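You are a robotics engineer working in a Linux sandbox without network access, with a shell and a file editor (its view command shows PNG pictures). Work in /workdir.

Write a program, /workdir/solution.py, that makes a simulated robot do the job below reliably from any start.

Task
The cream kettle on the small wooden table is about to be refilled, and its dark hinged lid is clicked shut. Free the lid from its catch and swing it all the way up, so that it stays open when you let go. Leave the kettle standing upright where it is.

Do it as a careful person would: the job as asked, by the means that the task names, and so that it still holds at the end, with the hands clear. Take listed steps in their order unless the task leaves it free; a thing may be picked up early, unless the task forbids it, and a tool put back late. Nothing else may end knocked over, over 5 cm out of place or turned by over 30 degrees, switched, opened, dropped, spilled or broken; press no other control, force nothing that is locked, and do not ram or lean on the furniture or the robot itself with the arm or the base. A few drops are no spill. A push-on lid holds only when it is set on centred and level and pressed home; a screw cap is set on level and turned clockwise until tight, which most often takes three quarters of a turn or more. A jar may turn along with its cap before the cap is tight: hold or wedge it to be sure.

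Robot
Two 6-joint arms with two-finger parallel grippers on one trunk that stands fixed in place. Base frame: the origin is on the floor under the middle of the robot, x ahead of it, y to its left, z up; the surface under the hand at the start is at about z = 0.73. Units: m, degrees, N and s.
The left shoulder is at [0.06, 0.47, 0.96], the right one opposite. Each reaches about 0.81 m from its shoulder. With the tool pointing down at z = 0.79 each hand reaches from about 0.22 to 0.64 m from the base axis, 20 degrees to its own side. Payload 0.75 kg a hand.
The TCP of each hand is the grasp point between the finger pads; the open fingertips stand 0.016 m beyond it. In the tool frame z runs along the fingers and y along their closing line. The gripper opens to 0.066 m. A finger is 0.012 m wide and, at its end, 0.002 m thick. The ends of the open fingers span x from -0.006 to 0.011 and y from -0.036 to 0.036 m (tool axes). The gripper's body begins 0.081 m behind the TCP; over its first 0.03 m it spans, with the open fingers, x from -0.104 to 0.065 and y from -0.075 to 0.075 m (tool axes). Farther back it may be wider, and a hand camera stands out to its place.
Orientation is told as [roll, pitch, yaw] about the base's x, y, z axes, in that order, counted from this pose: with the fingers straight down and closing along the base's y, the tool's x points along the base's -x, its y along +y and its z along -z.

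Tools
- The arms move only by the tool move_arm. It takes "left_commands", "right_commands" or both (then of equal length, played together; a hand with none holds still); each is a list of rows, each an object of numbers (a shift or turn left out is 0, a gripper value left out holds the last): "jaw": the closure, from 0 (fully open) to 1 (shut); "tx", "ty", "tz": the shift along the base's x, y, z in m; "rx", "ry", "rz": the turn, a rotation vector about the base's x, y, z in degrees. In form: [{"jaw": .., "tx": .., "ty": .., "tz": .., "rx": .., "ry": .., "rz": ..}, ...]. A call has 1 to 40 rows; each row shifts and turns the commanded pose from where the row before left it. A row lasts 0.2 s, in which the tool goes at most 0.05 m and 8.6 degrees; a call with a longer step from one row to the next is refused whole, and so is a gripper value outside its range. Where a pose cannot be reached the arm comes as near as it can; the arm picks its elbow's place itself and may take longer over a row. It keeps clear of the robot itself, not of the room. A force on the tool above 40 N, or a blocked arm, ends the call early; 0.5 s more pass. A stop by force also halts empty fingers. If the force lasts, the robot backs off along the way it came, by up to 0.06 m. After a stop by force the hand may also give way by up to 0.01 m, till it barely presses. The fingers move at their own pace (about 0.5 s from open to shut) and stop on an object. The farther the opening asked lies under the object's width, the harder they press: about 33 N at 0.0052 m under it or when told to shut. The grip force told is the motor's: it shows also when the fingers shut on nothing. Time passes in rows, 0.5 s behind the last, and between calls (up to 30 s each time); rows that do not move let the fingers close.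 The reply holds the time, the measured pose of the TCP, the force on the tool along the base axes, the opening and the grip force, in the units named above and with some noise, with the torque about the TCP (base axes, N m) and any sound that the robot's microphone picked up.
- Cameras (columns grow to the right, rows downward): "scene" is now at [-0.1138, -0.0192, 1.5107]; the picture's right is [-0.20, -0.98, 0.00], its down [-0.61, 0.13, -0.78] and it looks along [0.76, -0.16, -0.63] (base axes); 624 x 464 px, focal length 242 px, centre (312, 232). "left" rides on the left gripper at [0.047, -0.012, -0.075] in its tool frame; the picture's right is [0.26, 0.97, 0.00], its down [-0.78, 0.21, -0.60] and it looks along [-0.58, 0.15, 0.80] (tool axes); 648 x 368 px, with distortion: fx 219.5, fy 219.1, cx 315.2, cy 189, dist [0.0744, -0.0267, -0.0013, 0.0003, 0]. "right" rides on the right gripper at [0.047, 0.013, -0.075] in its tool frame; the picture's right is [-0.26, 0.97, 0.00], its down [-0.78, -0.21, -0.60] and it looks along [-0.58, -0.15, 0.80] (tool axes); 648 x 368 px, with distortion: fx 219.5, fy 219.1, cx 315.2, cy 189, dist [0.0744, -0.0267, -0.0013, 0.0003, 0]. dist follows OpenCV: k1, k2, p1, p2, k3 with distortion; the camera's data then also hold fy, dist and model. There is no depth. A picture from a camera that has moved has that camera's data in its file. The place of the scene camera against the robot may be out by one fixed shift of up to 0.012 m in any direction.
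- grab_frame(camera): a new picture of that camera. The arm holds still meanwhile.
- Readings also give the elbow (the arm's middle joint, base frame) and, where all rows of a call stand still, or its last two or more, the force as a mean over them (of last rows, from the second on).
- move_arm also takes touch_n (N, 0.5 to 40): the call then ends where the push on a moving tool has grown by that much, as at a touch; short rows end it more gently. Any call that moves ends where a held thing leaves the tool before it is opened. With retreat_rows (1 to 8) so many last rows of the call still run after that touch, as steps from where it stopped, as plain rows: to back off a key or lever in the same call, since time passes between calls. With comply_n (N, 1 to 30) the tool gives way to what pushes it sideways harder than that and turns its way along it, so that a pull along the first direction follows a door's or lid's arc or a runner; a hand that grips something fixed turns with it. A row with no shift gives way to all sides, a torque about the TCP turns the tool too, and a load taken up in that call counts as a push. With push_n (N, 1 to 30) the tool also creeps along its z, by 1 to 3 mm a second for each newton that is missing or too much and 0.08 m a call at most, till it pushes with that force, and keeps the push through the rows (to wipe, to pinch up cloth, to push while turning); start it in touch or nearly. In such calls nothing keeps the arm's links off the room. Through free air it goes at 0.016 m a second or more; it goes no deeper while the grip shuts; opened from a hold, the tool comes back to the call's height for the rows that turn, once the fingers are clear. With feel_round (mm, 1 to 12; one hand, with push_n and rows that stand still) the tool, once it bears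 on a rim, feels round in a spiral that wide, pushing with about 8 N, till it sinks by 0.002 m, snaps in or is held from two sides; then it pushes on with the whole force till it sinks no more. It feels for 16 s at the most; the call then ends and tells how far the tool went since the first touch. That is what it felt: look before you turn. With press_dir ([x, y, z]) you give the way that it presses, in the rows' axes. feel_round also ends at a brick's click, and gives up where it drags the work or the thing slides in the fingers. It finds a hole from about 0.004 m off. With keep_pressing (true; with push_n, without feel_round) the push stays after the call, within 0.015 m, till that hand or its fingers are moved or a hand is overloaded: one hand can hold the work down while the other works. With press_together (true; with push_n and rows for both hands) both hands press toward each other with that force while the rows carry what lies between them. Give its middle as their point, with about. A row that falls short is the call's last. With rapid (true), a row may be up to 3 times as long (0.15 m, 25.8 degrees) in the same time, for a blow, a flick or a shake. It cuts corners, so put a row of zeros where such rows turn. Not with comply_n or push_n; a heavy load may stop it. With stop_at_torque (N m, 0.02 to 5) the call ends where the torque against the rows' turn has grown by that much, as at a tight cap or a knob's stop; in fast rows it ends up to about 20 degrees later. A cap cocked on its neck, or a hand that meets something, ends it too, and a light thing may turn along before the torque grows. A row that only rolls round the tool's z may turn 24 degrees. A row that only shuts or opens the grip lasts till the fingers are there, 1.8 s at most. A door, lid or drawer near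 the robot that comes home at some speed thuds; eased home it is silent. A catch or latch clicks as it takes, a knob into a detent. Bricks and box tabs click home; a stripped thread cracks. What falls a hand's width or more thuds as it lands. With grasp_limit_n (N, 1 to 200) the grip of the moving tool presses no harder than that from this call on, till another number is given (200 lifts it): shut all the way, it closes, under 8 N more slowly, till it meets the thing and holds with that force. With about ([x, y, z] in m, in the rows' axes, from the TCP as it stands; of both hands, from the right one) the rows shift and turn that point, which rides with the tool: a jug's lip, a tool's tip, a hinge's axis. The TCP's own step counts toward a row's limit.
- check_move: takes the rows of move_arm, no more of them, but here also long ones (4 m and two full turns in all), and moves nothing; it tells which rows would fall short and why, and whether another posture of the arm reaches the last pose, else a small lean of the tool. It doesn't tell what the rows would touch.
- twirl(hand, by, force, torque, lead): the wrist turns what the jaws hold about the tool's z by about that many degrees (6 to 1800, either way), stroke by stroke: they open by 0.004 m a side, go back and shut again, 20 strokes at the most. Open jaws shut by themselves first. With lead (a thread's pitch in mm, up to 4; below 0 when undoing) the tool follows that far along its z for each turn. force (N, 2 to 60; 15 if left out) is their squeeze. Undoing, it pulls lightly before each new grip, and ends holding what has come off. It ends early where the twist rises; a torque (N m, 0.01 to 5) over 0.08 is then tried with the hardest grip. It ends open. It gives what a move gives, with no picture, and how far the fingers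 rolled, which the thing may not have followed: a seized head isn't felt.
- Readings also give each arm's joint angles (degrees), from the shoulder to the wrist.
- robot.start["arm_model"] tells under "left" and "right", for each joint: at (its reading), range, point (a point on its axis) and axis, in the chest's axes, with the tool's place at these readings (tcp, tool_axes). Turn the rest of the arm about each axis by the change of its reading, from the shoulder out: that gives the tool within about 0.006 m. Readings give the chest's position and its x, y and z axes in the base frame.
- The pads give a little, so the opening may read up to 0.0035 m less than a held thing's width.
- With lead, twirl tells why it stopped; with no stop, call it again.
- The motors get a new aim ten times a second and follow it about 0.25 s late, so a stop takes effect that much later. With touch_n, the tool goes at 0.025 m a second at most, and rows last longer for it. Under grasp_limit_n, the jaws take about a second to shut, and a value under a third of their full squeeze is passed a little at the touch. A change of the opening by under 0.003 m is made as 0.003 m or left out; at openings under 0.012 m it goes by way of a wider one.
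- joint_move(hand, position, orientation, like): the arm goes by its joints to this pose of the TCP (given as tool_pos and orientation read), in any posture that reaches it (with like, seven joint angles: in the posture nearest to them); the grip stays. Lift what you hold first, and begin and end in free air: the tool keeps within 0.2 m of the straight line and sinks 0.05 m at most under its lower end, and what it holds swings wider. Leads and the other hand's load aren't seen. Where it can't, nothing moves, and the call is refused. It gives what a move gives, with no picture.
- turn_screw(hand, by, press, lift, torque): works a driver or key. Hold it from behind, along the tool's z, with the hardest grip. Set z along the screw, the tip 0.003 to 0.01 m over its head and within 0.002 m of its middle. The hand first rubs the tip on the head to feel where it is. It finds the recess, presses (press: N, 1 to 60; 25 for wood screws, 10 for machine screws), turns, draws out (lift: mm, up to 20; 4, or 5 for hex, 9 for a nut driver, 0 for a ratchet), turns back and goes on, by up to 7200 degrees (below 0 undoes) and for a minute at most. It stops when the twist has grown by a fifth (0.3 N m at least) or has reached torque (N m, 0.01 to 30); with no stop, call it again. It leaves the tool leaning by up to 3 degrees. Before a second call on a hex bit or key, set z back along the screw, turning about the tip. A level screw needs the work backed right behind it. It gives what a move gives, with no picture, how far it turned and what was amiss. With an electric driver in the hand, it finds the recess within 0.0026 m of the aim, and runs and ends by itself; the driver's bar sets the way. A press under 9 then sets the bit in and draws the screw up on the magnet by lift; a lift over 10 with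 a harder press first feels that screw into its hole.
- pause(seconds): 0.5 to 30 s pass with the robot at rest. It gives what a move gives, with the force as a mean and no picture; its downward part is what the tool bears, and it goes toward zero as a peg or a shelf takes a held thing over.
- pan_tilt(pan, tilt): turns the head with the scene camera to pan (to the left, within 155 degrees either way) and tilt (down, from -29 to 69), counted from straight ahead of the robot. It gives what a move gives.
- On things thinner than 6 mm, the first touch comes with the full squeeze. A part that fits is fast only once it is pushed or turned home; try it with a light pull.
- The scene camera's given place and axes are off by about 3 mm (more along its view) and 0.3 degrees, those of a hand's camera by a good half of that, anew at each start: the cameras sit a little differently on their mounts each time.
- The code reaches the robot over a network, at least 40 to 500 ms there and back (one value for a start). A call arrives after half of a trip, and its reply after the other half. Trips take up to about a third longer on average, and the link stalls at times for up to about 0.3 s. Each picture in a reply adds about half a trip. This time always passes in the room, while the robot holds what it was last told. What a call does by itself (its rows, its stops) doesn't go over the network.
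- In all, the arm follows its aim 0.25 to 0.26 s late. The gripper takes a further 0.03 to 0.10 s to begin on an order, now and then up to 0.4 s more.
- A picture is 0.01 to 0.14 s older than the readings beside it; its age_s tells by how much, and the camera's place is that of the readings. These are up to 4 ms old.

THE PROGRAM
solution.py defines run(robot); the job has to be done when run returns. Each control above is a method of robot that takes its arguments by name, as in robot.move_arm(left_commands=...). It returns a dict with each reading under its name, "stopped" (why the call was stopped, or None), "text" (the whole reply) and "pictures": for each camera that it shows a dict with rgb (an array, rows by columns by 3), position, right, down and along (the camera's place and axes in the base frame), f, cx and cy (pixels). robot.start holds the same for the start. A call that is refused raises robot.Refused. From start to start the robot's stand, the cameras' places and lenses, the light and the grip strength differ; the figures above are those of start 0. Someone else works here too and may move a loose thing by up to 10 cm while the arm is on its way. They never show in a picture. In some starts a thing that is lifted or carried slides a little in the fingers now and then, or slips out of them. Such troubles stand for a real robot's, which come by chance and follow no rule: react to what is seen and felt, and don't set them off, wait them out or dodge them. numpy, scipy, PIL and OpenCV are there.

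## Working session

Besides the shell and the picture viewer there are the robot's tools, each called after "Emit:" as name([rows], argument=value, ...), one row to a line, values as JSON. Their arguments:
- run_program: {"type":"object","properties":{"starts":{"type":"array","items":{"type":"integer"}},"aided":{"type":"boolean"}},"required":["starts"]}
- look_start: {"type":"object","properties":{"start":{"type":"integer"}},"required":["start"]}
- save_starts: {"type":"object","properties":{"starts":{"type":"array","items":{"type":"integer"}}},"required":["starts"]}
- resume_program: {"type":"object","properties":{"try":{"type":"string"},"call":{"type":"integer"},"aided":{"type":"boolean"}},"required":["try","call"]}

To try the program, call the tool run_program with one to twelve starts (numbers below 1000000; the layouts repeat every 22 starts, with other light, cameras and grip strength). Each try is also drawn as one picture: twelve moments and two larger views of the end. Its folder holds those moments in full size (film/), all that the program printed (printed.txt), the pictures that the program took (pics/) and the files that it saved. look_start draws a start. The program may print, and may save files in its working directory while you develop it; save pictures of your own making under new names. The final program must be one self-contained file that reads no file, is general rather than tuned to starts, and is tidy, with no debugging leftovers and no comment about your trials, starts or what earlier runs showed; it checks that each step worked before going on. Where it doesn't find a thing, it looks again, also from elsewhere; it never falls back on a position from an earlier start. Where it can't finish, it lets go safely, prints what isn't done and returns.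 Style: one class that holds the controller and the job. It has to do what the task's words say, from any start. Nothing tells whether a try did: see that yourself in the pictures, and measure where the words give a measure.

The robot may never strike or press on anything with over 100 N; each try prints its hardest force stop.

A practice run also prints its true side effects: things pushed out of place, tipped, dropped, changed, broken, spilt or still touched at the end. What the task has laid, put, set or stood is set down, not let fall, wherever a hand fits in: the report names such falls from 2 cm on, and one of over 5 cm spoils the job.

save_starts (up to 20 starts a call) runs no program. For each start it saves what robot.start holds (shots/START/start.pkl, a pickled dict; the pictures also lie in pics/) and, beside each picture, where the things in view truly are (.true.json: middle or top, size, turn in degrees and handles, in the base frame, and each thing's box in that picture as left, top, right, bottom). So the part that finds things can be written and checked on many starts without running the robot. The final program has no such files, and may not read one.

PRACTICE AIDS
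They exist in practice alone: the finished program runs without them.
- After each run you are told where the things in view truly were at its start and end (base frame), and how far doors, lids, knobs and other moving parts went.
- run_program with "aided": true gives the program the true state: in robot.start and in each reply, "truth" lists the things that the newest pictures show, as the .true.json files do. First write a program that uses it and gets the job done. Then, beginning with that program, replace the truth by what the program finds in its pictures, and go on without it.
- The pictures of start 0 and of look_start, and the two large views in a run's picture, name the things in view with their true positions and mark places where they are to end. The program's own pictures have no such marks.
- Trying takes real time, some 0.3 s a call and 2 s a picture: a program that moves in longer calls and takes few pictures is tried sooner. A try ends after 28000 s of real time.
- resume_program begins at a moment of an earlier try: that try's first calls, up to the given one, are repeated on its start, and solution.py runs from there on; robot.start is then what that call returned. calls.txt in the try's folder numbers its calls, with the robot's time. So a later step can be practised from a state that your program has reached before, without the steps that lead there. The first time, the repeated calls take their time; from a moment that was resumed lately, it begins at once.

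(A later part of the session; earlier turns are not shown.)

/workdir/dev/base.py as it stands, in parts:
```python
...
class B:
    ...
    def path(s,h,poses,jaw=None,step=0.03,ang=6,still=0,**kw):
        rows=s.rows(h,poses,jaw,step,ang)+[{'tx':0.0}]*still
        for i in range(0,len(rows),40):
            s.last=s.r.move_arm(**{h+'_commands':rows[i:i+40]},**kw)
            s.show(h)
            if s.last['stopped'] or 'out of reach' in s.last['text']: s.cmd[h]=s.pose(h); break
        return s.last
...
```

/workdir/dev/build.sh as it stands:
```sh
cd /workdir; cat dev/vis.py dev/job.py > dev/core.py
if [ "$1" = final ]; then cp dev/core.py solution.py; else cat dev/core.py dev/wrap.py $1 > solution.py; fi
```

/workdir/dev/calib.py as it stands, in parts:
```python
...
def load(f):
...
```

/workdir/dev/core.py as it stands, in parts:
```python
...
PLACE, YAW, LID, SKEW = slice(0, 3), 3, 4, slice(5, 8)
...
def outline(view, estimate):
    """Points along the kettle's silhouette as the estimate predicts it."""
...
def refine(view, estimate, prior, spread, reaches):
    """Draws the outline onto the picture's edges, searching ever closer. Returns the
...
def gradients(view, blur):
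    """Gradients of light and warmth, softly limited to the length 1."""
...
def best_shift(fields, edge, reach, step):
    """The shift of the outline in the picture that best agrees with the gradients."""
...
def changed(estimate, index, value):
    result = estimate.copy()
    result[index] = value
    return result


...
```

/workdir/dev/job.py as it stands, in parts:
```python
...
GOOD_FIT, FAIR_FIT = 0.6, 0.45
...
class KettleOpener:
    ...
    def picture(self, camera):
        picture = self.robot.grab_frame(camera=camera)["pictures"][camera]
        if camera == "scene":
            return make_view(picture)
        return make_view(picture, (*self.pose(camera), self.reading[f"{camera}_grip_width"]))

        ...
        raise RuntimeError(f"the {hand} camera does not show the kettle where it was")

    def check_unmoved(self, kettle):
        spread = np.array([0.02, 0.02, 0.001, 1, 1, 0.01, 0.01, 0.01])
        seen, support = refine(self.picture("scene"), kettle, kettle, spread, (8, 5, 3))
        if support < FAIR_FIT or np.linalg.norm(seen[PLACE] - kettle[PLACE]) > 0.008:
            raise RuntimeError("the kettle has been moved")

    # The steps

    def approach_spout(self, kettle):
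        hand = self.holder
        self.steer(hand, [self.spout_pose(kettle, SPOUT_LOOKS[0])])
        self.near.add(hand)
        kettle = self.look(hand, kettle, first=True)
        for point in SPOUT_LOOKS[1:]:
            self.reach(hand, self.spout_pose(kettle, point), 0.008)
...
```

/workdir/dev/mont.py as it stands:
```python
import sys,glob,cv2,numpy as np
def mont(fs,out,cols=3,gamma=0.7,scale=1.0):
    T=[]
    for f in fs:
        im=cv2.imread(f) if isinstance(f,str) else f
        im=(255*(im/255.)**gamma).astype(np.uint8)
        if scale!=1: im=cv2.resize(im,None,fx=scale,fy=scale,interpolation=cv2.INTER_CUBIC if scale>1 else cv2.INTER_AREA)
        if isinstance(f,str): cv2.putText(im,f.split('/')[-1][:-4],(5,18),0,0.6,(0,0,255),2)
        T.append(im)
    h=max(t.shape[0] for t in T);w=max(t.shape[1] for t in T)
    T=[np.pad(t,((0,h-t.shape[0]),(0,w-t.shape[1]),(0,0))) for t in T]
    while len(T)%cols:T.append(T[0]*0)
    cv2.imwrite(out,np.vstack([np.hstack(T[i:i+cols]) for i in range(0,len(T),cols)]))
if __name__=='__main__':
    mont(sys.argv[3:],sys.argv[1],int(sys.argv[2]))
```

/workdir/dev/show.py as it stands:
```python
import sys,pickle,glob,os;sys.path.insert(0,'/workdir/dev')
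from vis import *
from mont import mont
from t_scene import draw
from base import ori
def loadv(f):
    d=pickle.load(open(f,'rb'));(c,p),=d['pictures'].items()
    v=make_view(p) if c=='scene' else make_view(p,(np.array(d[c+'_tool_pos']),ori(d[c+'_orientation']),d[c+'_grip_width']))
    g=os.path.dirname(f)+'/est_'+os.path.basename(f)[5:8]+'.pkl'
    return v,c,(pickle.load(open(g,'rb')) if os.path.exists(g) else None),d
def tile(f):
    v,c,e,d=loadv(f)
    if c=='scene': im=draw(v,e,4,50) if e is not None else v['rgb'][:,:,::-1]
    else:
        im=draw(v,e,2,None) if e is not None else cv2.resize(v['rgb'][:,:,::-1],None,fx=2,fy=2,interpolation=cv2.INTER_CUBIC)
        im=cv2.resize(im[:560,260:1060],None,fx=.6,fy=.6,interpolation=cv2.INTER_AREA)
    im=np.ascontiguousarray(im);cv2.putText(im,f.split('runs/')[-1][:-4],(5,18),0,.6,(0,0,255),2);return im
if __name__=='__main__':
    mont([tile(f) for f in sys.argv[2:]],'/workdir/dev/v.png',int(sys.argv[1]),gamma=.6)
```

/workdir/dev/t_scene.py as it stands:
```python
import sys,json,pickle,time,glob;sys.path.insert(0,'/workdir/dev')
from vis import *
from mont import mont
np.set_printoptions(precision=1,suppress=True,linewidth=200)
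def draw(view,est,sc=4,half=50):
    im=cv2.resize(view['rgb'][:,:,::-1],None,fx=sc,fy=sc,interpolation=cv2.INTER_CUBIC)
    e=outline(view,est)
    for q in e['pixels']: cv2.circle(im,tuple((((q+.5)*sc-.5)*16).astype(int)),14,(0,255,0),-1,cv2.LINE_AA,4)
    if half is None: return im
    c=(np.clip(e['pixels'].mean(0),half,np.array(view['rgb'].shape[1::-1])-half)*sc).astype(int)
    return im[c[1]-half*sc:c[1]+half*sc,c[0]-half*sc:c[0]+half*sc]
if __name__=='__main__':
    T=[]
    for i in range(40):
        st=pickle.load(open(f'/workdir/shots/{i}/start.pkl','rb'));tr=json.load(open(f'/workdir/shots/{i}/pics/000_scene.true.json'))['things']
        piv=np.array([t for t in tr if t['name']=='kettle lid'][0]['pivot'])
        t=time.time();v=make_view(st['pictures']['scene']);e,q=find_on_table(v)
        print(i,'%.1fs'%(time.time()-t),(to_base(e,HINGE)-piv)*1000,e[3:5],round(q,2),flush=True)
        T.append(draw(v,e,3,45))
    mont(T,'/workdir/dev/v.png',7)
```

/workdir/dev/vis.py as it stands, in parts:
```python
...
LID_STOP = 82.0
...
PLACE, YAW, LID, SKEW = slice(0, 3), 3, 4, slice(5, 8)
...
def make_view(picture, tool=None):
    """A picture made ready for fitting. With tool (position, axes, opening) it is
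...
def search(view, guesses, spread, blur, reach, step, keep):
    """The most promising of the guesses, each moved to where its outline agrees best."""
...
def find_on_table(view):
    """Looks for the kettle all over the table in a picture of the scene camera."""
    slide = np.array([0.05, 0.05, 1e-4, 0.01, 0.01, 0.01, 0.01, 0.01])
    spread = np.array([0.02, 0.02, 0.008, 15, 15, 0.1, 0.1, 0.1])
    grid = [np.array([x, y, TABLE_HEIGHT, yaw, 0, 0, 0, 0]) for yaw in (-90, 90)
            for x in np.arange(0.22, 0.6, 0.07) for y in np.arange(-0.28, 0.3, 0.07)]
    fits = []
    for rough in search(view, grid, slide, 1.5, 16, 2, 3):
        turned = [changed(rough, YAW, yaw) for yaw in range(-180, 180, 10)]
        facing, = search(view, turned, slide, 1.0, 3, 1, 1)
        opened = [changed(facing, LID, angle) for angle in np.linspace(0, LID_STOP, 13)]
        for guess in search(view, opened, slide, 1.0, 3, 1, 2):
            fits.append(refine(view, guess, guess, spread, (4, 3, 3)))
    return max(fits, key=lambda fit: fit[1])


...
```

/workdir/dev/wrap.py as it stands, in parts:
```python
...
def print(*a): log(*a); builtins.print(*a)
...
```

Emit:
run_program(starts=[11,12], aided=true)

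```text
start 11: the program ran to its end; ended at 231 s after 113 calls; force stops 0; side effects: none; picture: runs/014_start11/film.png
truly, at the start (base frame, m): kettle lid middle [0.339, -0.031, 0.929], turned to -0.0 degrees (shut 0.0, open 82.0); kettle middle [0.339, -0.003, 0.828], turned 90.0 degrees
truly, at the end (base frame, m): kettle lid middle [0.334, 0.029, 0.986], turned to 81.9 degrees (shut 0.0, open 82.0); kettle middle [0.336, 0.007, 0.828], turned 94.0 degrees
truly, parts that move: kettle lid turns from 0 (shut) to 82 (open) degrees: -0 at the start, -0 to 82 on the way, 81.9 at the end; kettle switch turns from 0 (shut) to 14 (open) degrees: -0 at the start, -0 to -0 on the way, 0 at the end
faked (0.1, 0, 0)
Starting again: the right camera does not show the kettle where it was.
faked (-0.1, 0, 0)
Starting again: the right camera does not show the kettle where it was.
faked (0, 0.1, 0)
Starting again: the right camera does not show the kettle where it was.
faked (0, -0.1, 0)
Starting again: the right camera does not show the kettle where it was.
faked (0.035, 0.035, 0)
Starting again: the kettle has been moved.
faked (0, 0, 25)
Done: the lid stands open at about 80 degrees.

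start 12: the program ran to its end; ended at 272 s after 134 calls; force stops 0; side effects: none; picture: runs/014_start12/film.png
truly, at the start (base frame, m): kettle lid middle [0.389, -0.031, 0.929], turned to -0.0 degrees (shut 0.0, open 82.0); kettle middle [0.389, -0.003, 0.828], turned 90.0 degrees
truly, at the end (base frame, m): kettle lid middle [0.377, 0.026, 0.986], turned to 81.9 degrees (shut 0.0, open 82.0); kettle middle [0.379, 0.004, 0.828], turned 96.0 degrees
truly, parts that move: kettle lid turns from 0 (shut) to 82 (open) degrees: -0 at the start, -0 to 82 on the way, 81.9 at the end; kettle switch turns from 0 (shut) to 14 (open) degrees: -0 at the start, -0 to -0 on the way, 0 at the end
faked (0.1, 0, 0)
Starting again: the right camera does not show the kettle where it was.
faked (-0.1, 0, 0)
Starting again: the right camera does not show the kettle where it was.
faked (0, 0.1, 0)
Starting again: the right camera does not show the kettle where it was.
faked (0, -0.1, 0)
Starting again: the right camera does not show the kettle where it was.
faked (0.035, 0.035, 0)
Starting again: the kettle has been moved.
faked (0, 0, 25)
Starting again: the left camera does not show the kettle where it was.
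Not done: the kettle's lid was not seen standing fully open.
```

```bash
cd /workdir && for s in 11 12; do awk '/faked \(0, 0, 25/{p=1} p' runs/014_start$s/log.txt | grep -E "SEE|rest miss|Starting|Done|Not|-- " | cut -c1-110; echo; done; grep -E "SEE hand" runs/014_start12/log.txt | head -11 | cut -c1-100; tail -42 runs/014_start12/log.txt | cut -c1-140
```

```text
-- approach_spout
 55 SEE hand [362.1 -34.7 752.5] [113.9  -0.   -6.2   0.2  -0.9] q 0.74 err [-1.6 -5.9 22.5]
 57 SEE hand [369.5 -42.  754. ] [113.9   0.   -7.3  -1.2   0.1] q 0.75 err [  5.8 -13.2  24. ]
 59 SEE hand [372.2 -43.7 753.2] [113.9   0.   -7.5  -1.4  -0.2] q 0.72 err [  8.4 -14.9  23.2]
-- hold_down
   rest miss -0.8
-- grip_knob
 73 SEE hand [339.5 -41.6 734.1] [113.9   0.    2.4   2.5   1.8] q 0.89 err [-24.2 -12.8   4.1]
 76 SEE hand [338.4 -45.4 736.3] [113.9  -0.    1.4   2.4   3. ] q 0.59 err [-25.3 -16.6   6.3]
 78 SEE hand [335.3 -50.9 735.4] [113.8  -0.    0.2   4.1   5.1] q 0.61 err [-28.4 -22.1   5.4]
-- free_catch
-- swing_open
-- let_go
113 SEE scene [335.8 -25.6 734.2] [93.8 79.6 -0.  -0.   0. ] q 0.85 err [-3.2 -1.8  4.2]
Done: the lid stands open at about 80 degrees.

-- approach_spout
 53 SEE hand [397.1 -36.8 727.3] [114.2  -0.    0.1  -2.   -1.9] q 0.78 err [-16.9  -8.2  -2.7]
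 55 SEE hand [396.3 -34.9 727.4] [114.2  -0.    0.6  -2.6  -0.9] q 0.83 err [-17.7  -6.3  -2.6]
 57 SEE hand [395.1 -34.2 727.7] [114.2  -0.    0.8  -2.5  -1.4] q 0.76 err [-18.9  -5.6  -2.3]
-- hold_down
   rest miss 0.5
-- grip_knob
 71 SEE hand [387.8 -29.  730.1] [114.2   0.    1.    0.9   2.3] q 0.91 err [-26.2  -0.4   0.1]
 73 SEE hand [388.6 -29.9 731.1] [114.2  -0.    1.4   0.8   1.8] q 0.56 err [-25.4  -1.3   1.1]
 75 SEE hand [383.2 -31.3 732.8] [114.2  -0.   -1.6   3.1   3.6] q 0.57 err [-30.8  -2.6   2.8]
-- free_catch
-- swing_open
-- let_go
107 SEE scene [380.2 -36.  731.7] [96.3  6.2 -0.  -0.   0. ] q 0.76 err [ -1.5 -10.4   1.7]
-- approach_spout
109 SEE hand [390.4 -38.8 718.4] [96.3 -2.8 -2.2 -2.6 -1.2] q 0.79 err [  8.7 -13.1 -11.6]
111 SEE hand [392.6 -35.9 718.6] [96.4 -2.8 -2.1 -3.  -2.4] q 0.76 err [ 10.8 -10.3 -11.4]
113 SEE hand [391.  -30.9 720.6] [96.4 -2.8 -0.8 -3.1 -2.6] q 0.76 err [ 9.3 -5.3 -9.4]
-- hold_down
   rest miss 6.2
-- grip_knob
126 SEE hand [372.1 -16.7 803.9] [96.3  4.8  4.   1.4  0.8] q 0.38 err [-9.6  8.9 73.9]
128 SEE hand [417.  -55.5 748.9] [96.3  5.2 -4.2 13.8  1.4] q 0.25 err [ 35.3 -29.9  18.9]
Starting again: the left camera does not show the kettle where it was.
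-- let_go
134 SEE scene [380.  -37.3 732.2] [95.2 -0.  -0.  -0.   0. ] q 0.78 err [ -1.6 -10.5   2.2]
Not done: the kettle's lid was not seen standing fully open.

  5 SEE hand [396.7 -39.8 728.3] [89.2 -0.  -1.1 -3.   0.4] q 0.91 err [ 8.5 -5.8 -1.7]
  7 SEE hand [396.8 -40.4 728.2] [89.2 -0.  -1.2 -3.   0.4] q 0.90 err [ 8.7 -6.4 -1.8]
 14 SEE hand [329.4 -47.2 685.5] [89.4 -0.  -3.5  8.2  3.7] q 0.43 err [-59.  -13.2 -44.5]
 16 SEE hand [323.4 -45.5 684.9] [89.4 -0.  -3.2  8.7  4.7] q 0.41 err [-65.  -11.5 -45.1]
 23 SEE hand [390.4 -35.  729.3] [89.4  0.   0.4 -2.6  1.2] q 0.90 err [ 2.  -1.  -0.7]
 25 SEE hand [390.3 -34.7 729.6] [89.4  0.   0.4 -2.5  1.3] q 0.90 err [ 1.9 -0.7 -0.4]
 32 SEE hand [385.5 -43.  726.1] [89.3 -0.  -0.9 -2.6  2.8] q 0.86 err [-2.8 -9.  -3.9]
 34 SEE hand [385.2 -43.4 726.2] [89.3 -0.  -0.9 -2.6  3. ] q 0.86 err [-3.1 -9.4 -3.8]
 41 SEE hand [391.6 -34.3 730.3] [89.3 -0.   0.5 -2.6  1. ] q 0.93 err [ 3.3 -0.3  0.3]
 43 SEE hand [390.2 -35.1 729.7] [89.3 -0.   0.8 -2.5  1.5] q 0.89 err [ 1.9 -1.1 -0.3]
 45 SEE hand [387.4 -34.6 729.4] [89.3 -0.1  0.9 -2.5  3. ] q 0.87 err [-0.8 -0.6 -0.6]
   felt angle 92.25
-- let_go
100 l t198 [ 353.    61.7 1008.8] lead [-1.3 -2.9  6.8] F [  7 -12  -1] w 0.0221  | lid 82.0 k [0.368, 0.008, 0.831] 102.0 2  
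101 l t200 [ 350.9   61.6 1008.6] lead [ 0.8 -2.8  7. ] F [ 2 -4 -3] w 0.046  | lid 80.9 k [0.379, 0.006, 0.828] 97.0 0  
102 l t203 [ 324.1  133.1 1035.6] lead [-0.8 -0.4  3.7] F [ 10 -11  -3] w 0.046  | lid 81.9 k [0.379, 0.006, 0.828] 97.0 0  
103 r t206 [420.7 -94.1 966.8] lead [ 0.1  1.5 17.9] F [ -2   1 -10] w 0.0329  | lid 81.9 k [0.379, 0.006, 0.828] 97.0 0  
104 r t208 [ 445.9 -142.7  988.5] lead [ 0.1 -0.5 16.4] F [-2  1 -9] w 0.0329  | lid 81.9 k [0.379, 0.006, 0.828] 97.0 0  
105 l t213 [ 317.4  251.8 1133.6] lead [ 2.6 -1.8 -3.6] F [ -9   8 -10] w 0.066  | lid 81.9 k [0.379, 0.006, 0.828] 97.0 0  
106 r t218 [ 325.6 -247.8 1129.2] lead [-5.6 -2.2  0.8] F [15 11 10] w 0.066  | lid 81.9 k [0.379, 0.006, 0.828] 97.0 0  
107 SEE scene [380.2 -36.  731.7] [96.3  6.2 -0.  -0.   0. ] q 0.76 err [ -1.5 -10.4   1.7]
-- approach_spout
108 r t225 [ 395.  -156.3 1038.2] lead [-1.5  1.  -6.5] F [5 0 5] w 0.066  | lid 81.9 k [0.379, 0.006, 0.828] 97.0 0  
109 SEE hand [390.4 -38.8 718.4] [96.3 -2.8 -2.2 -2.6 -1.2] q 0.79 err [  8.7 -13.1 -11.6]
110 r t228 [ 401.3 -139.1  982.6] lead [-1.4  2.  -5.7] F [-6 -3  5] w 0.066  | lid 81.9 k [0.379, 0.006, 0.828] 97.0 0  
111 SEE hand [392.6 -35.9 718.6] [96.4 -2.8 -2.1 -3.  -2.4] q 0.76 err [ 10.8 -10.3 -11.4]
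112 r t231 [ 397.9 -115.1  954.4] lead [ 2.   3.7 -3.5] F [-13  -9   4] w 0.066  | lid 81.9 k [0.379, 0.006, 0.828] 97.0 0  
113 SEE hand [391.  -30.9 720.6] [96.4 -2.8 -0.8 -3.1 -2.6] q 0.76 err [ 9.3 -5.3 -9.4]
-- hold_down
115 r t234 [ 398.7 -114.3  955.4] lead [ 1.2  2.9 -4.5] F [-13  -7   3] w 0.0329  | lid 81.9 k [0.379, 0.006, 0.828] 97.0 0  
116 r t236 [398.8 -97.7 948.4] lead [ 0.9  3.1 -3.3] F [-14  -8   2] w 0.0329  | lid 81.9 k [0.379, 0.006, 0.828] 97.0 0  
117 r t237 [398.7 -96.3 942. ] lead [ 0.7  1.9 -4.8] F [-7 -4  4] w 0.0329  | lid 81.9 k [0.379, 0.006, 0.828] 97.0 0  
118 r t239 [399.5 -96.2 938.4] lead [-0.1  1.8 -6.2] F [-3 -3  5] w 0.0329  | lid 81.9 k [0.379, 0.006, 0.828] 97.0 0  
119 r t240 [399.8 -95.6 934.1] lead [-0.4  1.2 -6.9] F [-1 -2  5] w 0.0329  | lid 81.9 k [0.379, 0.006, 0.828] 97.0 0  
120 r t242 [400.5 -95.3 931.8] lead [-1.1  0.9 -9.6] F [-1 -3  7] w 0.0331  | lid 81.9 k [0.379, 0.006, 0.828] 97.0 0  
121 r t243 [401.  -95.3 931.8] lead [ -1.6   0.9 -14.6] F [-4 -6 12] w 0.0338  | lid 81.9 k [0.379, 0.006, 0.828] 97.0 0  
122 r t244 [402.  -94.9 931.9] lead [ -2.6   0.5 -19.7] F [-2 -7 16] w 0.0338  | lid 81.8 k [0.379, 0.006, 0.828] 97.0 0  
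123 r t246 [402.7 -94.9 931.8] lead [ -3.3   0.5 -24.6] F [-4 -8 20] w 0.034  | lid 81.8 k [0.379, 0.006, 0.828] 97.0 0  
   rest miss 6.2
-- grip_knob
125 l t250 [ 367.1   36.5 1032.7] lead [ 5.6 -4.5  0.9] F [-10  10  -1] w 0.066  | lid 78.7 k [0.379, 0.006, 0.828] 97.0 0  
126 SEE hand [372.1 -16.7 803.9] [96.3  4.8  4.   1.4  0.8] q 0.38 err [-9.6  8.9 73.9]
127 l t253 [ 369.7   35.  1045. ] lead [ 3.  -3.   3.6] F [-10   7  -6] w 0.066  | lid 80.5 k [0.379, 0.006, 0.828] 97.0 0  
128 SEE hand [417.  -55.5 748.9] [96.3  5.2 -4.2 13.8  1.4] q 0.25 err [ 35.3 -29.9  18.9]
Starting again: the left camera does not show the kettle where it was.
-- let_go
129 l t256 [ 367.2   90.1 1099.9] lead [-1.   0.8 14.4] F [ 0 -2 -8] w 0.066  | lid 81.8 k [0.379, 0.006, 0.828] 97.0 0  
130 r t259 [400.1 -96.3 967.2] lead [-0.7  1.9 16.4] F [-2 -1 -9] w 0.0329  | lid 81.9 k [0.379, 0.004, 0.828] 96.0 0  
131 r t261 [ 413.1 -148.5  993.1] lead [-3.8 -1.8  9.8] F [17  9 -5] w 0.0329  | lid 81.9 k [0.379, 0.004, 0.828] 96.0 0  
132 l t266 [ 317.2  250.4 1134.7] lead [ 2.8 -0.4 -4.7] F [-8  6 -8] w 0.066  | lid 81.9 k [0.379, 0.004, 0.828] 96.0 0  
133 r t271 [ 326.2 -245.8 1127. ] lead [-6.2 -4.2  3. ] F [10  7  3] w 0.066  | lid 81.9 k [0.379, 0.004, 0.828] 96.0 0  
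134 SEE scene [380.  -37.3 732.2] [95.2 -0.  -0.  -0.   0. ] q 0.78 err [ -1.6 -10.5   2.2]
Not done: the kettle's lid was not seen standing fully open.
```

```bash
cd /workdir && cat > dev/t_lid.py <<'EOF'
import sys,pickle,glob,os;sys.path.insert(0,'/workdir/dev')
from show import *
np.set_printoptions(precision=1,suppress=True,linewidth=200)
tiles=[]
for f in sys.argv[1:]:
    v,c,e,d=loadv(f)
    spread = np.array([0.02, 0.02, 0.008, 15, 15, 0.1, 0.1, 0.1])
    slide = np.array([0.05, 0.05, 1e-4, 0.01, 0.01, 0.01, 0.01, 0.01])
    fields=gradients(v,1.0)
    print(f,e[:3]*1000,e[3:5])
    print('  scores',[round(float(best_shift(fields,outline(v,changed(e,LID,a)),3,1)[0]),2) for a in np.linspace(0,82,13)])
    tiles.append(draw(v,e,5,50))
    for a in (0,82):
        g=changed(e,LID,a);r,q=refine(v,g,g,spread,(4,3,3));print('  ',a,r[:3]*1000,r[3:5],round(q,2))
    tiles.append(draw(v,r,5,50)); tiles.append(cv2.resize(v['rgb'][:,:,::-1],None,fx=500/464,fy=500/464)[:500,80:580])
mont(tiles,'/workdir/dev/v.png',3,gamma=.8)
EOF
python3 dev/t_lid.py runs/014_start12/snap_107_scene.pkl runs/014_start11/snap_113_scene.pkl
```

```text
runs/014_start12/snap_107_scene.pkl [380.2 -36.  731.7] [96.3  6.2]
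  scores [0.77, 0.67, 0.67, 0.67, 0.67, 0.66, 0.66, 0.65, 0.65, 0.64, 0.66, 0.69, 0.73]
   0 [380.2 -36.1 732. ] [96.  0.] 0.78
   82 [378.3 -36.3 736.1] [97.8 79.6] 0.88
runs/014_start11/snap_113_scene.pkl [335.8 -25.6 734.2] [93.8 79.6]
  scores [0.67, 0.67, 0.66, 0.66, 0.66, 0.65, 0.66, 0.66, 0.66, 0.67, 0.66, 0.71, 0.74]
   0 [337.4 -25.7 731. ] [92.5  0. ] 0.73
   82 [335.8 -25.8 734.8] [93.9 79.6] 0.85
```

View /workdir/dev/v.png

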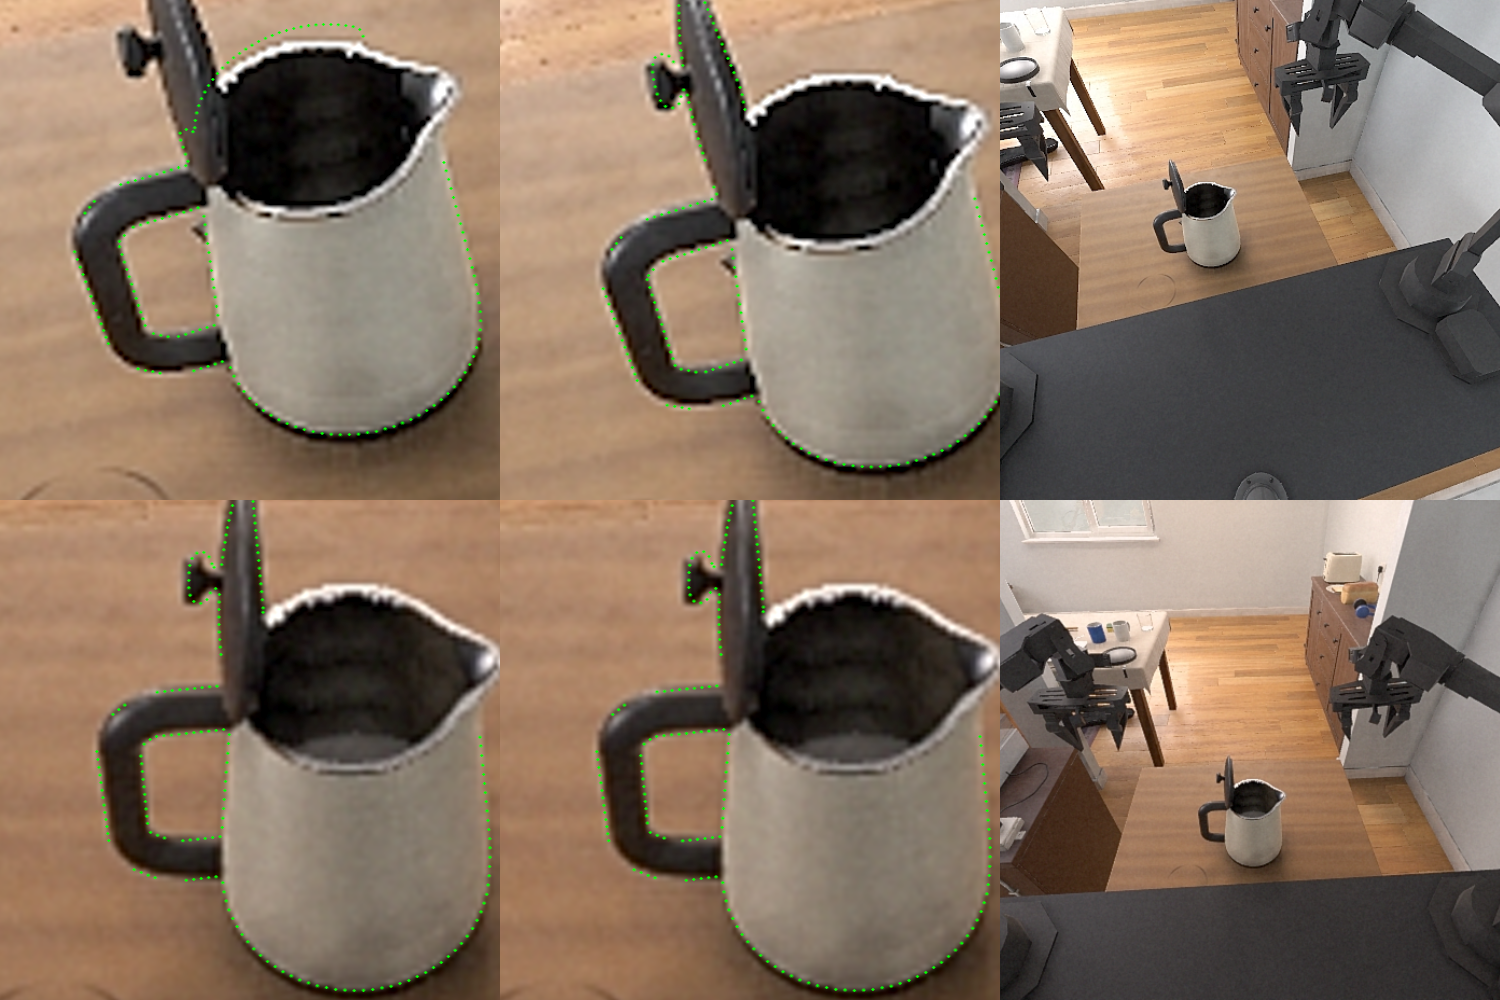

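```bash
cd /workdir && python3 - <<'EOF'
s=open('dev/vis.py').read()
def rep(a,b):
    global s
    assert s.count(a)==1,a
    s=s.replace(a,b)
rep('''    fits = []
    for rough in search(view, grid, slide, 1.5, 16, 2, 3):
        turned = [changed(rough, YAW, yaw) for yaw in range(-180, 180, 10)]
        facing, = search(view, turned, slide, 1.0, 3, 1, 1)
        opened = [changed(facing, LID, angle) for angle in np.linspace(0, LID_STOP, 13)]
        for guess in search(view, opened, slide, 1.0, 3, 1, 2):
            fits.append(refine(view, guess, guess, spread, (4, 3, 3)))
    return max(fits, key=lambda fit: fit[1])
''','''
    def best_fit(guesses):
        return max((refine(view, guess, guess, spread, (4, 3, 3)) for guess in guesses), key=lambda fit: fit[1])

    facing = []
    for rough in search(view, grid, slide, 1.5, 16, 2, 3):
        turned = [changed(rough, YAW, yaw) for yaw in range(-180, 180, 10)]
        facing += search(view, turned, slide, 1.0, 3, 1, 1)
    body, _ = best_fit(facing)
    return best_fit(changed(body, LID, angle) for angle in np.linspace(0, LID_STOP, 13))
''')
open('dev/vis.py','w').write(s)
s=open('dev/job.py').read()
rep(s[s.index('    def check_unmoved'):s.index('    # The steps')],'''    def check_unmoved(self, kettle):
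        seen, support = find_on_table(self.picture("scene"))
        shift = np.linalg.norm(seen[PLACE] - kettle[PLACE])
        turned = (seen[YAW] - kettle[YAW] + 180) % 360 - 180
        if support > GOOD_FIT and (shift > 0.015 or abs(turned) > 8):
            raise RuntimeError("the kettle has been moved")

''')
open('dev/job.py','w').write(s)
EOF
cat > dev/t_all_scene.py <<'EOF'
import sys,pickle,glob,os,time;sys.path.insert(0,'/workdir/dev')
from show import *
from multiprocessing import Pool
np.set_printoptions(precision=1,suppress=True,linewidth=200)
def one(f):
    if f.endswith('start.pkl'):
        d=pickle.load(open(f,'rb'));v=make_view(d['pictures']['scene'])
        T={t['name']:t for t in __import__('json').load(open(glob.glob(os.path.dirname(f)+'/pics/*scene.true.json')[0]))} if 0 else None
        lid,yaw=0,90
    else:
        v,c,e,d=loadv(f);T={t['name']:t for t in d.get('truth',[])}
        if 'kettle lid' not in T: return None
        lid,yaw=T['kettle lid']['now'],T['kettle']['yaw']
    t=time.process_time();e,q=find_on_table(v)
    return f,e[:3]*1000,lid,e[LID]-lid,e[YAW]-yaw,q,time.process_time()-t,(d['right_tool_pos'][1])
if __name__=='__main__':
    fs=sorted(glob.glob('runs/01[2-9]*/snap*scene.pkl')+glob.glob('runs/00*/snap*scene.pkl')+glob.glob('runs/010*/snap*scene.pkl'))+sorted(glob.glob('shots/*/start.pkl'))
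    with Pool(2) as p:
        R=[r for r in p.map(one,fs) if r]
    for name,sel in(('shut parked',lambda r:r[2]<40 and (r[7]<-.2 or 'start.pkl' in r[0])),('open parked',lambda r:r[2]>=40 and r[7]<-.2),('hand near',lambda r:r[7]>-.2 and 'start.pkl' not in r[0])):
        a=np.array([r[3:7] for r in R if sel(r)]);print(name,len(a),'min',np.round(a.min(0),2).tolist(),'max',np.round(a.max(0),2).tolist())
    for r in R:
        if abs(r[3])>4.5 or abs(r[4])>3 or r[5]<.78: print(r)
EOF
OMP_NUM_THREADS=1 timeout 570 python3 dev/t_all_scene.py
```

```text
shut parked 80 min [-2.19, -1.63, 0.84, 1.96] max [2.33, 0.32, 0.92, 2.38]
open parked 19 min [-114.98, -59.21, 0.83, 1.9] max [-1.31, 1.05, 0.91, 2.25]
hand near 29 min [-105.15, -272.67, 0.82, 1.94] max [54.66, 0.16, 0.91, 2.31]
('runs/008_start0/snap_11_scene.pkl', array([377. , -31.4, 731.9]), 81.8, np.float64(-103.6939871932315), np.float64(-59.001612223794766), 0.8630796970056958, 2.038320907, -0.1703)
('runs/009_start0/snap_084_scene.pkl', array([376.3, -28.1, 731.7]), 81.8, np.float64(-114.98373990581155), np.float64(-56.12027564443839), 0.8687741808231881, 2.126487827, -0.2521)
('runs/009_start2/snap_059_scene.pkl', array([332.1, -37.6, 731.7]), 81.8, np.float64(-102.01525658463436), np.float64(-0.9477609457890708), 0.8950117329705111, 2.2031513569999994, -0.2527)
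('runs/010_start3/snap_017_scene.pkl', array([384.2, -42.2, 739.1]), -0.0, np.float64(-0.24368403415711803), np.float64(-272.666459240726), 0.8701395983855238, 1.936243571000002, -0.1165)
('runs/010_start4/snap_017_scene.pkl', array([329.5,  20.4, 737.5]), -0.0, np.float64(-7.134324653602971), np.float64(-68.58182564857673), 0.8827578999208358, 2.1354170789999998, -0.0797)
('runs/010_start4/snap_052_scene.pkl', array([336.9,  22. , 731.3]), 81.8, np.float64(-102.87143272052316), np.float64(-0.7476901854976461), 0.9016695356124632, 2.202748908000004, -0.255)
('runs/010_start5/snap_053_scene.pkl', array([333.9, -42.2, 732.3]), 81.9, np.float64(-107.165976628664), np.float64(-0.09290171212961695), 0.9027781722407089, 2.1171611079999995, -0.2512)
('runs/010_start7/snap_017_scene.pkl', array([336.1,  12.3, 728.1]), -0.0, np.float64(54.657828559219546), np.float64(-0.7048484131614288), 0.815103275285213, 2.260878279, -0.0812)
('runs/010_start7/snap_057_scene.pkl', array([338. ,  15.6, 723.2]), 81.9, np.float64(-109.14166929916567), np.float64(-0.48805380077484983), 0.8895851596061427, 2.2144248729999987, -0.2547)
('runs/010_start8/snap_056_scene.pkl', array([336.4, -43.6, 730.4]), 81.8, np.float64(-105.69965419604455), np.float64(-0.6394004996357836), 0.8975088133897544, 2.1114574349999984, -0.2521)
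('runs/012_start6/snap_058_scene.pkl', array([391.1, -33.5, 730.9]), 81.9, np.float64(-96.18099335447062), np.float64(-59.208011285357045), 0.833761085817203, 1.9002586299999962, -0.2502)
('runs/012_start7/snap_058_scene.pkl', array([337.3,  15.1, 724.4]), 81.8, np.float64(-108.44750774497845), np.float64(-1.0603812780951785), 0.8775092191941635, 2.0079014450000017, -0.25)
('runs/012_start8/snap_057_scene.pkl', array([336. , -41.3, 728.9]), 81.8, np.float64(-104.27125561436561), np.float64(-0.2431894080493464), 0.9067109603138922, 2.0849373149999977, -0.2516)
('runs/013_start10/snap_176_scene.pkl', array([336.4,  17. , 727.6]), 81.8, np.float64(-110.04833700160339), np.float64(-0.7219375118206983), 0.8489732322002287, 2.021258083999996, -0.2513)
('runs/013_start10/snap_183_scene.pkl', array([336.5,  17.1, 727.5]), 81.8, np.float64(-104.98692576115207), np.float64(-0.712778973087822), 0.8494948273549471, 1.9983764990000026, -0.0611)
('runs/013_start10/snap_217_scene.pkl', array([338. ,  17.6, 728.7]), 81.8, np.float64(-108.87571130081984), np.float64(-1.068953501083186), 0.8613530119266964, 2.0429830519999967, -0.2494)
('runs/013_start9/snap_195_scene.pkl', array([389.9, -30.8, 734.6]), 81.8, np.float64(-105.67770282020368), np.float64(-0.9990049122838656), 0.8902570267252568, 2.158874651000005, -0.2475)
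('runs/013_start9/snap_202_scene.pkl', array([390. , -30.8, 734.2]), 81.8, np.float64(-105.14643855622836), np.float64(-0.807796058354171), 0.8941702310357077, 2.1950384569999954, -0.1154)
('runs/013_start9/snap_235_scene.pkl', array([392.6, -31.3, 733.2]), 81.8, np.float64(-104.71602749573782), np.float64(-0.5975767749497152), 0.8870355626993333, 2.2438750600000077, -0.2461)
('runs/014_start11/snap_113_scene.pkl', array([338.4, -25.5, 728.1]), 81.9, np.float64(-105.07603073808231), np.float64(-1.6482816243079412), 0.8708644386461356, 2.250741234000003, -0.2495)
('runs/014_start12/snap_107_scene.pkl', array([381.2, -36.2, 729.7]), 81.9, np.float64(-95.02920900789344), np.float64(-0.7717963914471966), 0.8914136521338433, 2.218598837000002, -0.2478)
('runs/014_start12/snap_114_scene.pkl', array([381.5, -36. , 728.9]), 81.9, np.float64(-103.54175331237822), np.float64(-1.039782655112674), 0.8958994641627068, 2.2314242639999975, -0.1151)
('runs/014_start12/snap_134_scene.pkl', array([380.4, -37.4, 731.3]), 81.9, np.float64(-96.87017672943017), np.float64(-0.7930925951415873), 0.898081996719928, 2.248427476999993, -0.2458)
```

```bash
cd /workdir && python3 - <<'EOF'
s=open('dev/vis.py').read()
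def rep(a,b):
    global s
    assert s.count(a)==1,a
    s=s.replace(a,b)
rep('''        return max((refine(view, guess, guess, spread, (4, 3, 3)) for guess in guesses), key=lambda fit: fit[1])
''','''        """The fit with the most outline on edges, less what lies on none."""
        fits = [refine(view, guess, guess, spread, (4, 3, 3)) for guess in guesses]
        return max(fits, key=lambda fit: (fit[1] - 0.5) * len(outline(view, fit[0])["points"]))
''')
open('dev/vis.py','w').write(s)
EOF
OMP_NUM_THREADS=1 timeout 570 python3 dev/t_all_scene.py
```

```text
shut parked 80 min [-2.19, -1.63, 0.84, 1.86] max [2.33, 0.32, 0.92, 2.25]
open parked 19 min [-3.72, -1.71, 0.84, 1.98] max [-1.31, 1.18, 0.91, 2.24]
hand near 29 min [-103.69, -59.0, 0.8, 1.91] max [63.77, 0.74, 0.91, 2.22]
('runs/008_start0/snap_11_scene.pkl', array([377. , -31.4, 731.9]), 81.8, np.float64(-103.6939871932315), np.float64(-59.001612223794766), 0.8630796970056958, 2.163295625, -0.1703)
('runs/010_start4/snap_017_scene.pkl', array([333.2,  21.6, 730.6]), -0.0, np.float64(63.7672803588653), np.float64(-0.5664709649223596), 0.7995437456504471, 2.0708097919999986, -0.0797)
('runs/010_start7/snap_017_scene.pkl', array([336.1,  12.3, 728.1]), -0.0, np.float64(54.657828559219546), np.float64(-0.7048484131614288), 0.815103275285213, 2.1709181880000017, -0.0812)
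```

```bash
cd /workdir && python3 - <<'EOF'
s=open('dev/vis.py').read()
def rep(a,b):
    global s
    assert s.count(a)==1,a
    s=s.replace(a,b)
rep('''        turned = [changed(rough, YAW, yaw) for yaw in range(-180, 180, 10)]
        facing += search(view, turned, slide, 1.0, 3, 1, 1)
''','''        for angle in (0, LID_STOP):
            turned = [changed(rough, [YAW, LID], (yaw, angle)) for yaw in range(-180, 180, 10)]
            facing += search(view, turned, slide, 1.0, 3, 1, 2)
''')
open('dev/vis.py','w').write(s)
EOF
OMP_NUM_THREADS=1 timeout 570 python3 dev/t_all_scene.py; sh dev/build.sh
```

```text
shut parked 80 min [-2.19, -1.63, 0.84, 2.67] max [2.33, 0.32, 0.92, 3.73]
open parked 19 min [-3.59, -1.71, 0.84, 2.89] max [-1.11, 1.1, 0.91, 3.41]
hand near 29 min [-3.71, -1.65, 0.8, 2.71] max [63.77, 0.93, 0.91, 3.39]
('runs/010_start4/snap_017_scene.pkl', array([333.2,  21.6, 730.6]), -0.0, np.float64(63.76727696873348), np.float64(-0.5664718511369813), 0.7995437099263455, 3.1679780579999957, -0.0797)
('runs/010_start7/snap_017_scene.pkl', array([336.1,  12.3, 728.1]), -0.0, np.float64(54.657823727782834), np.float64(-0.7048488989310187), 0.8151032967036214, 3.1677574790000023, -0.0812)
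```

Emit:
run_program(starts=[13,14,15,16,17,18,19,20,21,22,23,24], aided=true)

```text
start 13: the program ran to its end; ended at 112 s after 56 calls; force stops 0; side effects: none; picture: runs/015_start13/film.png
truly, at the start (base frame, m): kettle lid middle [0.339, 0.019, 0.929], turned to -0.0 degrees (shut 0.0, open 82.0); kettle middle [0.339, 0.047, 0.828], turned 90.0 degrees; kettle switch middle [0.436, 0.071, 0.752], turned to -0.0 degrees (shut 0.0, open 14.0)
truly, at the end (base frame, m): kettle lid middle [0.341, 0.073, 0.986], turned to 81.8 degrees (shut 0.0, open 82.0); kettle middle [0.341, 0.051, 0.828], turned 89.0 degrees; kettle switch middle [0.438, 0.073, 0.752], turned to 0.0 degrees (shut 0.0, open 14.0)
truly, parts that move: kettle lid turns from 0 (shut) to 82 (open) degrees: -0 at the start, -0 to 82 on the way, 81.8 at the end; kettle switch turns from 0 (shut) to 14 (open) degrees: -0 at the start, -0 to -0 on the way, 0 at the end
Done: the lid stands open at about 79 degrees.

start 14: the program ran to its end; ended at 110 s after 58 calls; force stops 0; side effects: none; picture: runs/015_start14/film.png
truly, at the start (base frame, m): kettle lid middle [0.339, -0.032, 0.929], turned to -0.0 degrees (shut 0.0, open 82.0); kettle middle [0.339, -0.004, 0.828], turned 90.0 degrees; kettle switch middle [0.436, 0.02, 0.752], turned to -0.0 degrees (shut 0.0, open 14.0)
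truly, at the end (base frame, m): kettle lid middle [0.34, 0.021, 0.986], turned to 81.8 degrees (shut 0.0, open 82.0); kettle middle [0.341, 0.0, 0.828], turned 90.0 degrees
truly, parts that move: kettle lid turns from 0 (shut) to 82 (open) degrees: -0 at the start, -0 to 82 on the way, 81.8 at the end; kettle switch turns from 0 (shut) to 14 (open) degrees: -0 at the start, -0 to -0 on the way, 0 at the end
Done: the lid stands open at about 78 degrees.

start 15: the program ran to its end; ended at 106 s after 57 calls; force stops 0; side effects: none; picture: runs/015_start15/film.png
truly, at the start (base frame, m): kettle lid middle [0.339, 0.018, 0.929], turned to -0.0 degrees (shut 0.0, open 82.0); kettle middle [0.339, 0.046, 0.828], turned 90.0 degrees; kettle switch middle [0.436, 0.07, 0.752], turned to -0.0 degrees (shut 0.0, open 14.0)
truly, at the end (base frame, m): kettle lid middle [0.337, 0.072, 0.986], turned to 81.8 degrees (shut 0.0, open 82.0); kettle middle [0.338, 0.05, 0.828], turned 91.0 degrees; kettle switch middle [0.434, 0.076, 0.752], turned to 0.0 degrees (shut 0.0, open 14.0)
truly, parts that move: kettle lid turns from 0 (shut) to 82 (open) degrees: -0 at the start, -0 to 82 on the way, 81.8 at the end; kettle switch turns from 0 (shut) to 14 (open) degrees: -0 at the start, -0 to -0 on the way, 0 at the end
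Done: the lid stands open at about 79 degrees.

start 16: the program ran to its end; ended at 109 s after 57 calls; force stops 0; side effects: none; picture: runs/015_start16/film.png
truly, at the start (base frame, m): kettle lid middle [0.339, -0.032, 0.929], turned to -0.0 degrees (shut 0.0, open 82.0); kettle middle [0.339, -0.004, 0.828], turned 90.0 degrees; kettle switch middle [0.436, 0.02, 0.752], turned to -0.0 degrees (shut 0.0, open 14.0)
truly, at the end (base frame, m): kettle lid middle [0.342, 0.018, 0.986], turned to 81.8 degrees (shut 0.0, open 82.0); kettle middle [0.342, -0.003, 0.828], turned 89.0 degrees
truly, parts that move: kettle lid turns from 0 (shut) to 82 (open) degrees: -0 at the start, -0 to 82 on the way, 81.8 at the end; kettle switch turns from 0 (shut) to 14 (open) degrees: -0 at the start, -0 to -0 on the way, 0 at the end
Done: the lid stands open at about 79 degrees.

start 17: the program ran to its end; ended at 109 s after 55 calls; force stops 0; side effects: none; picture: runs/015_start17/film.png
truly, at the start (base frame, m): kettle lid middle [0.339, 0.018, 0.929], turned to -0.0 degrees (shut 0.0, open 82.0); kettle middle [0.339, 0.046, 0.828], turned 90.0 degrees; kettle switch middle [0.436, 0.07, 0.752], turned to -0.0 degrees (shut 0.0, open 14.0)
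truly, at the end (base frame, m): kettle lid middle [0.337, 0.071, 0.986], turned to 81.9 degrees (shut 0.0, open 82.0); kettle middle [0.339, 0.049, 0.828], turned 92.0 degrees
truly, parts that move: kettle lid turns from 0 (shut) to 82 (open) degrees: -0 at the start, -0 to 82 on the way, 81.9 at the end; kettle switch turns from 0 (shut) to 14 (open) degrees: -0 at the start, -0 to -0 on the way, 0 at the end
Done: the lid stands open at about 79 degrees.

start 18: the program ran to its end; ended at 116 s after 56 calls; force stops 0; side effects: none; picture: runs/015_start18/film.png
truly, at the start (base frame, m): kettle lid middle [0.339, -0.032, 0.929], turned to -0.0 degrees (shut 0.0, open 82.0); kettle middle [0.339, -0.004, 0.828], turned 90.0 degrees; kettle switch middle [0.436, 0.02, 0.752], turned to -0.0 degrees (shut 0.0, open 14.0)
truly, at the end (base frame, m): kettle lid middle [0.339, 0.019, 0.986], turned to 81.9 degrees (shut 0.0, open 82.0); kettle middle [0.34, -0.003, 0.828], turned 90.0 degrees
truly, parts that move: kettle lid turns from 0 (shut) to 82 (open) degrees: -0 at the start, -0 to 82 on the way, 81.9 at the end; kettle switch turns from 0 (shut) to 14 (open) degrees: -0 at the start, -0 to -0 on the way, 0 at the end
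Done: the lid stands open at about 79 degrees.

start 19: the program ran to its end; ended at 109 s after 55 calls; force stops 0; side effects: none; picture: runs/015_start19/film.png
truly, at the start (base frame, m): kettle lid middle [0.339, 0.018, 0.929], turned to -0.0 degrees (shut 0.0, open 82.0); kettle middle [0.339, 0.046, 0.828], turned 90.0 degrees; kettle switch middle [0.436, 0.07, 0.752], turned to -0.0 degrees (shut 0.0, open 14.0)
truly, at the end (base frame, m): kettle lid middle [0.334, 0.072, 0.986], turned to 81.9 degrees (shut 0.0, open 82.0); kettle middle [0.335, 0.051, 0.828], turned 92.0 degrees
truly, parts that move: kettle lid turns from 0 (shut) to 82 (open) degrees: -0 at the start, -0 to 82 on the way, 81.9 at the end; kettle switch turns from 0 (shut) to 14 (open) degrees: -0 at the start, -0 to -0 on the way, 0 at the end
Done: the lid stands open at about 79 degrees.

start 20: the program ran to its end; ended at 103 s after 56 calls; force stops 0; side effects: none; picture: runs/015_start20/film.png
truly, at the start (base frame, m): kettle lid middle [0.339, -0.032, 0.929], turned to -0.0 degrees (shut 0.0, open 82.0); kettle middle [0.339, -0.004, 0.828], turned 90.0 degrees; kettle switch middle [0.436, 0.02, 0.752], turned to -0.0 degrees (shut 0.0, open 14.0)
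truly, at the end (base frame, m): kettle lid middle [0.341, 0.019, 0.986], turned to 81.9 degrees (shut 0.0, open 82.0); kettle middle [0.341, -0.003, 0.828], turned 90.0 degrees
truly, parts that move: kettle lid turns from 0 (shut) to 82 (open) degrees: -0 at the start, -0 to 82 on the way, 81.9 at the end; kettle switch turns from 0 (shut) to 14 (open) degrees: -0 at the start, -0 to -0 on the way, 0 at the end
Done: the lid stands open at about 79 degrees.

start 21: the program ran to its end; ended at 120 s after 56 calls; force stops 0; side effects: none; picture: runs/015_start21/film.png
truly, at the start (base frame, m): kettle lid middle [0.339, -0.032, 0.929], turned to -0.0 degrees (shut 0.0, open 82.0); kettle middle [0.339, -0.004, 0.828], turned 90.0 degrees; kettle switch middle [0.436, 0.02, 0.752], turned to -0.0 degrees (shut 0.0, open 14.0)
truly, at the end (base frame, m): kettle lid middle [0.34, 0.02, 0.986], turned to 81.8 degrees (shut 0.0, open 82.0); kettle middle [0.341, -0.002, 0.828], turned 91.0 degrees
truly, parts that move: kettle lid turns from 0 (shut) to 82 (open) degrees: -0 at the start, -0 to 82 on the way, 81.8 at the end; kettle switch turns from 0 (shut) to 14 (open) degrees: -0 at the start, -0 to -0 on the way, 0 at the end
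Done: the lid stands open at about 78 degrees.

start 22: the program ran to its end; ended at 102 s after 57 calls; force stops 0; side effects: none; picture: runs/015_start22/film.png
truly, at the start (base frame, m): kettle lid middle [0.389, -0.032, 0.929], turned to -0.0 degrees (shut 0.0, open 82.0); kettle middle [0.389, -0.004, 0.828], turned 90.0 degrees
truly, at the end (base frame, m): kettle lid middle [0.388, 0.02, 0.986], turned to 81.8 degrees (shut 0.0, open 82.0); kettle middle [0.389, -0.002, 0.828], turned 91.0 degrees
truly, parts that move: kettle lid turns from 0 (shut) to 82 (open) degrees: -0 at the start, -0 to 82 on the way, 81.8 at the end; kettle switch turns from 0 (shut) to 14 (open) degrees: -0 at the start, -0 to -0 on the way, -0 at the end
Done: the lid stands open at about 79 degrees.

start 23: the program ran to its end; ended at 111 s after 58 calls; force stops 0; side effects: none; picture: runs/015_start23/film.png
truly, at the start (base frame, m): kettle lid middle [0.339, 0.019, 0.929], turned to -0.0 degrees (shut 0.0, open 82.0); kettle middle [0.339, 0.047, 0.828], turned 90.0 degrees; kettle switch middle [0.436, 0.071, 0.752], turned to -0.0 degrees (shut 0.0, open 14.0)
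truly, at the end (base frame, m): kettle lid middle [0.34, 0.07, 0.986], turned to 81.8 degrees (shut 0.0, open 82.0); kettle middle [0.34, 0.048, 0.828], turned 90.0 degrees; kettle switch middle [0.437, 0.072, 0.752], turned to 0.0 degrees (shut 0.0, open 14.0)
truly, parts that move: kettle lid turns from 0 (shut) to 82 (open) degrees: -0 at the start, -0 to 82 on the way, 81.8 at the end; kettle switch turns from 0 (shut) to 14 (open) degrees: -0 at the start, -0 to -0 on the way, 0 at the end
Done: the lid stands open at about 79 degrees.

start 24: the program ran to its end; ended at 107 s after 55 calls; force stops 0; side effects: none; picture: runs/015_start24/film.png
truly, at the start (base frame, m): kettle lid middle [0.339, -0.032, 0.929], turned to -0.0 degrees (shut 0.0, open 82.0); kettle middle [0.339, -0.004, 0.828], turned 90.0 degrees; kettle switch middle [0.436, 0.02, 0.752], turned to -0.0 degrees (shut 0.0, open 14.0)
truly, at the end (base frame, m): kettle lid middle [0.341, 0.019, 0.986], turned to 81.8 degrees (shut 0.0, open 82.0); kettle middle [0.341, -0.002, 0.828], turned 90.0 degrees
truly, parts that move: kettle lid turns from 0 (shut) to 82 (open) degrees: -0 at the start, -0 to 82 on the way, 81.8 at the end; kettle switch turns from 0 (shut) to 14 (open) degrees: -0 at the start, -0 to -0 on the way, 0 at the end
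Done: the lid stands open at about 79 degrees.
```

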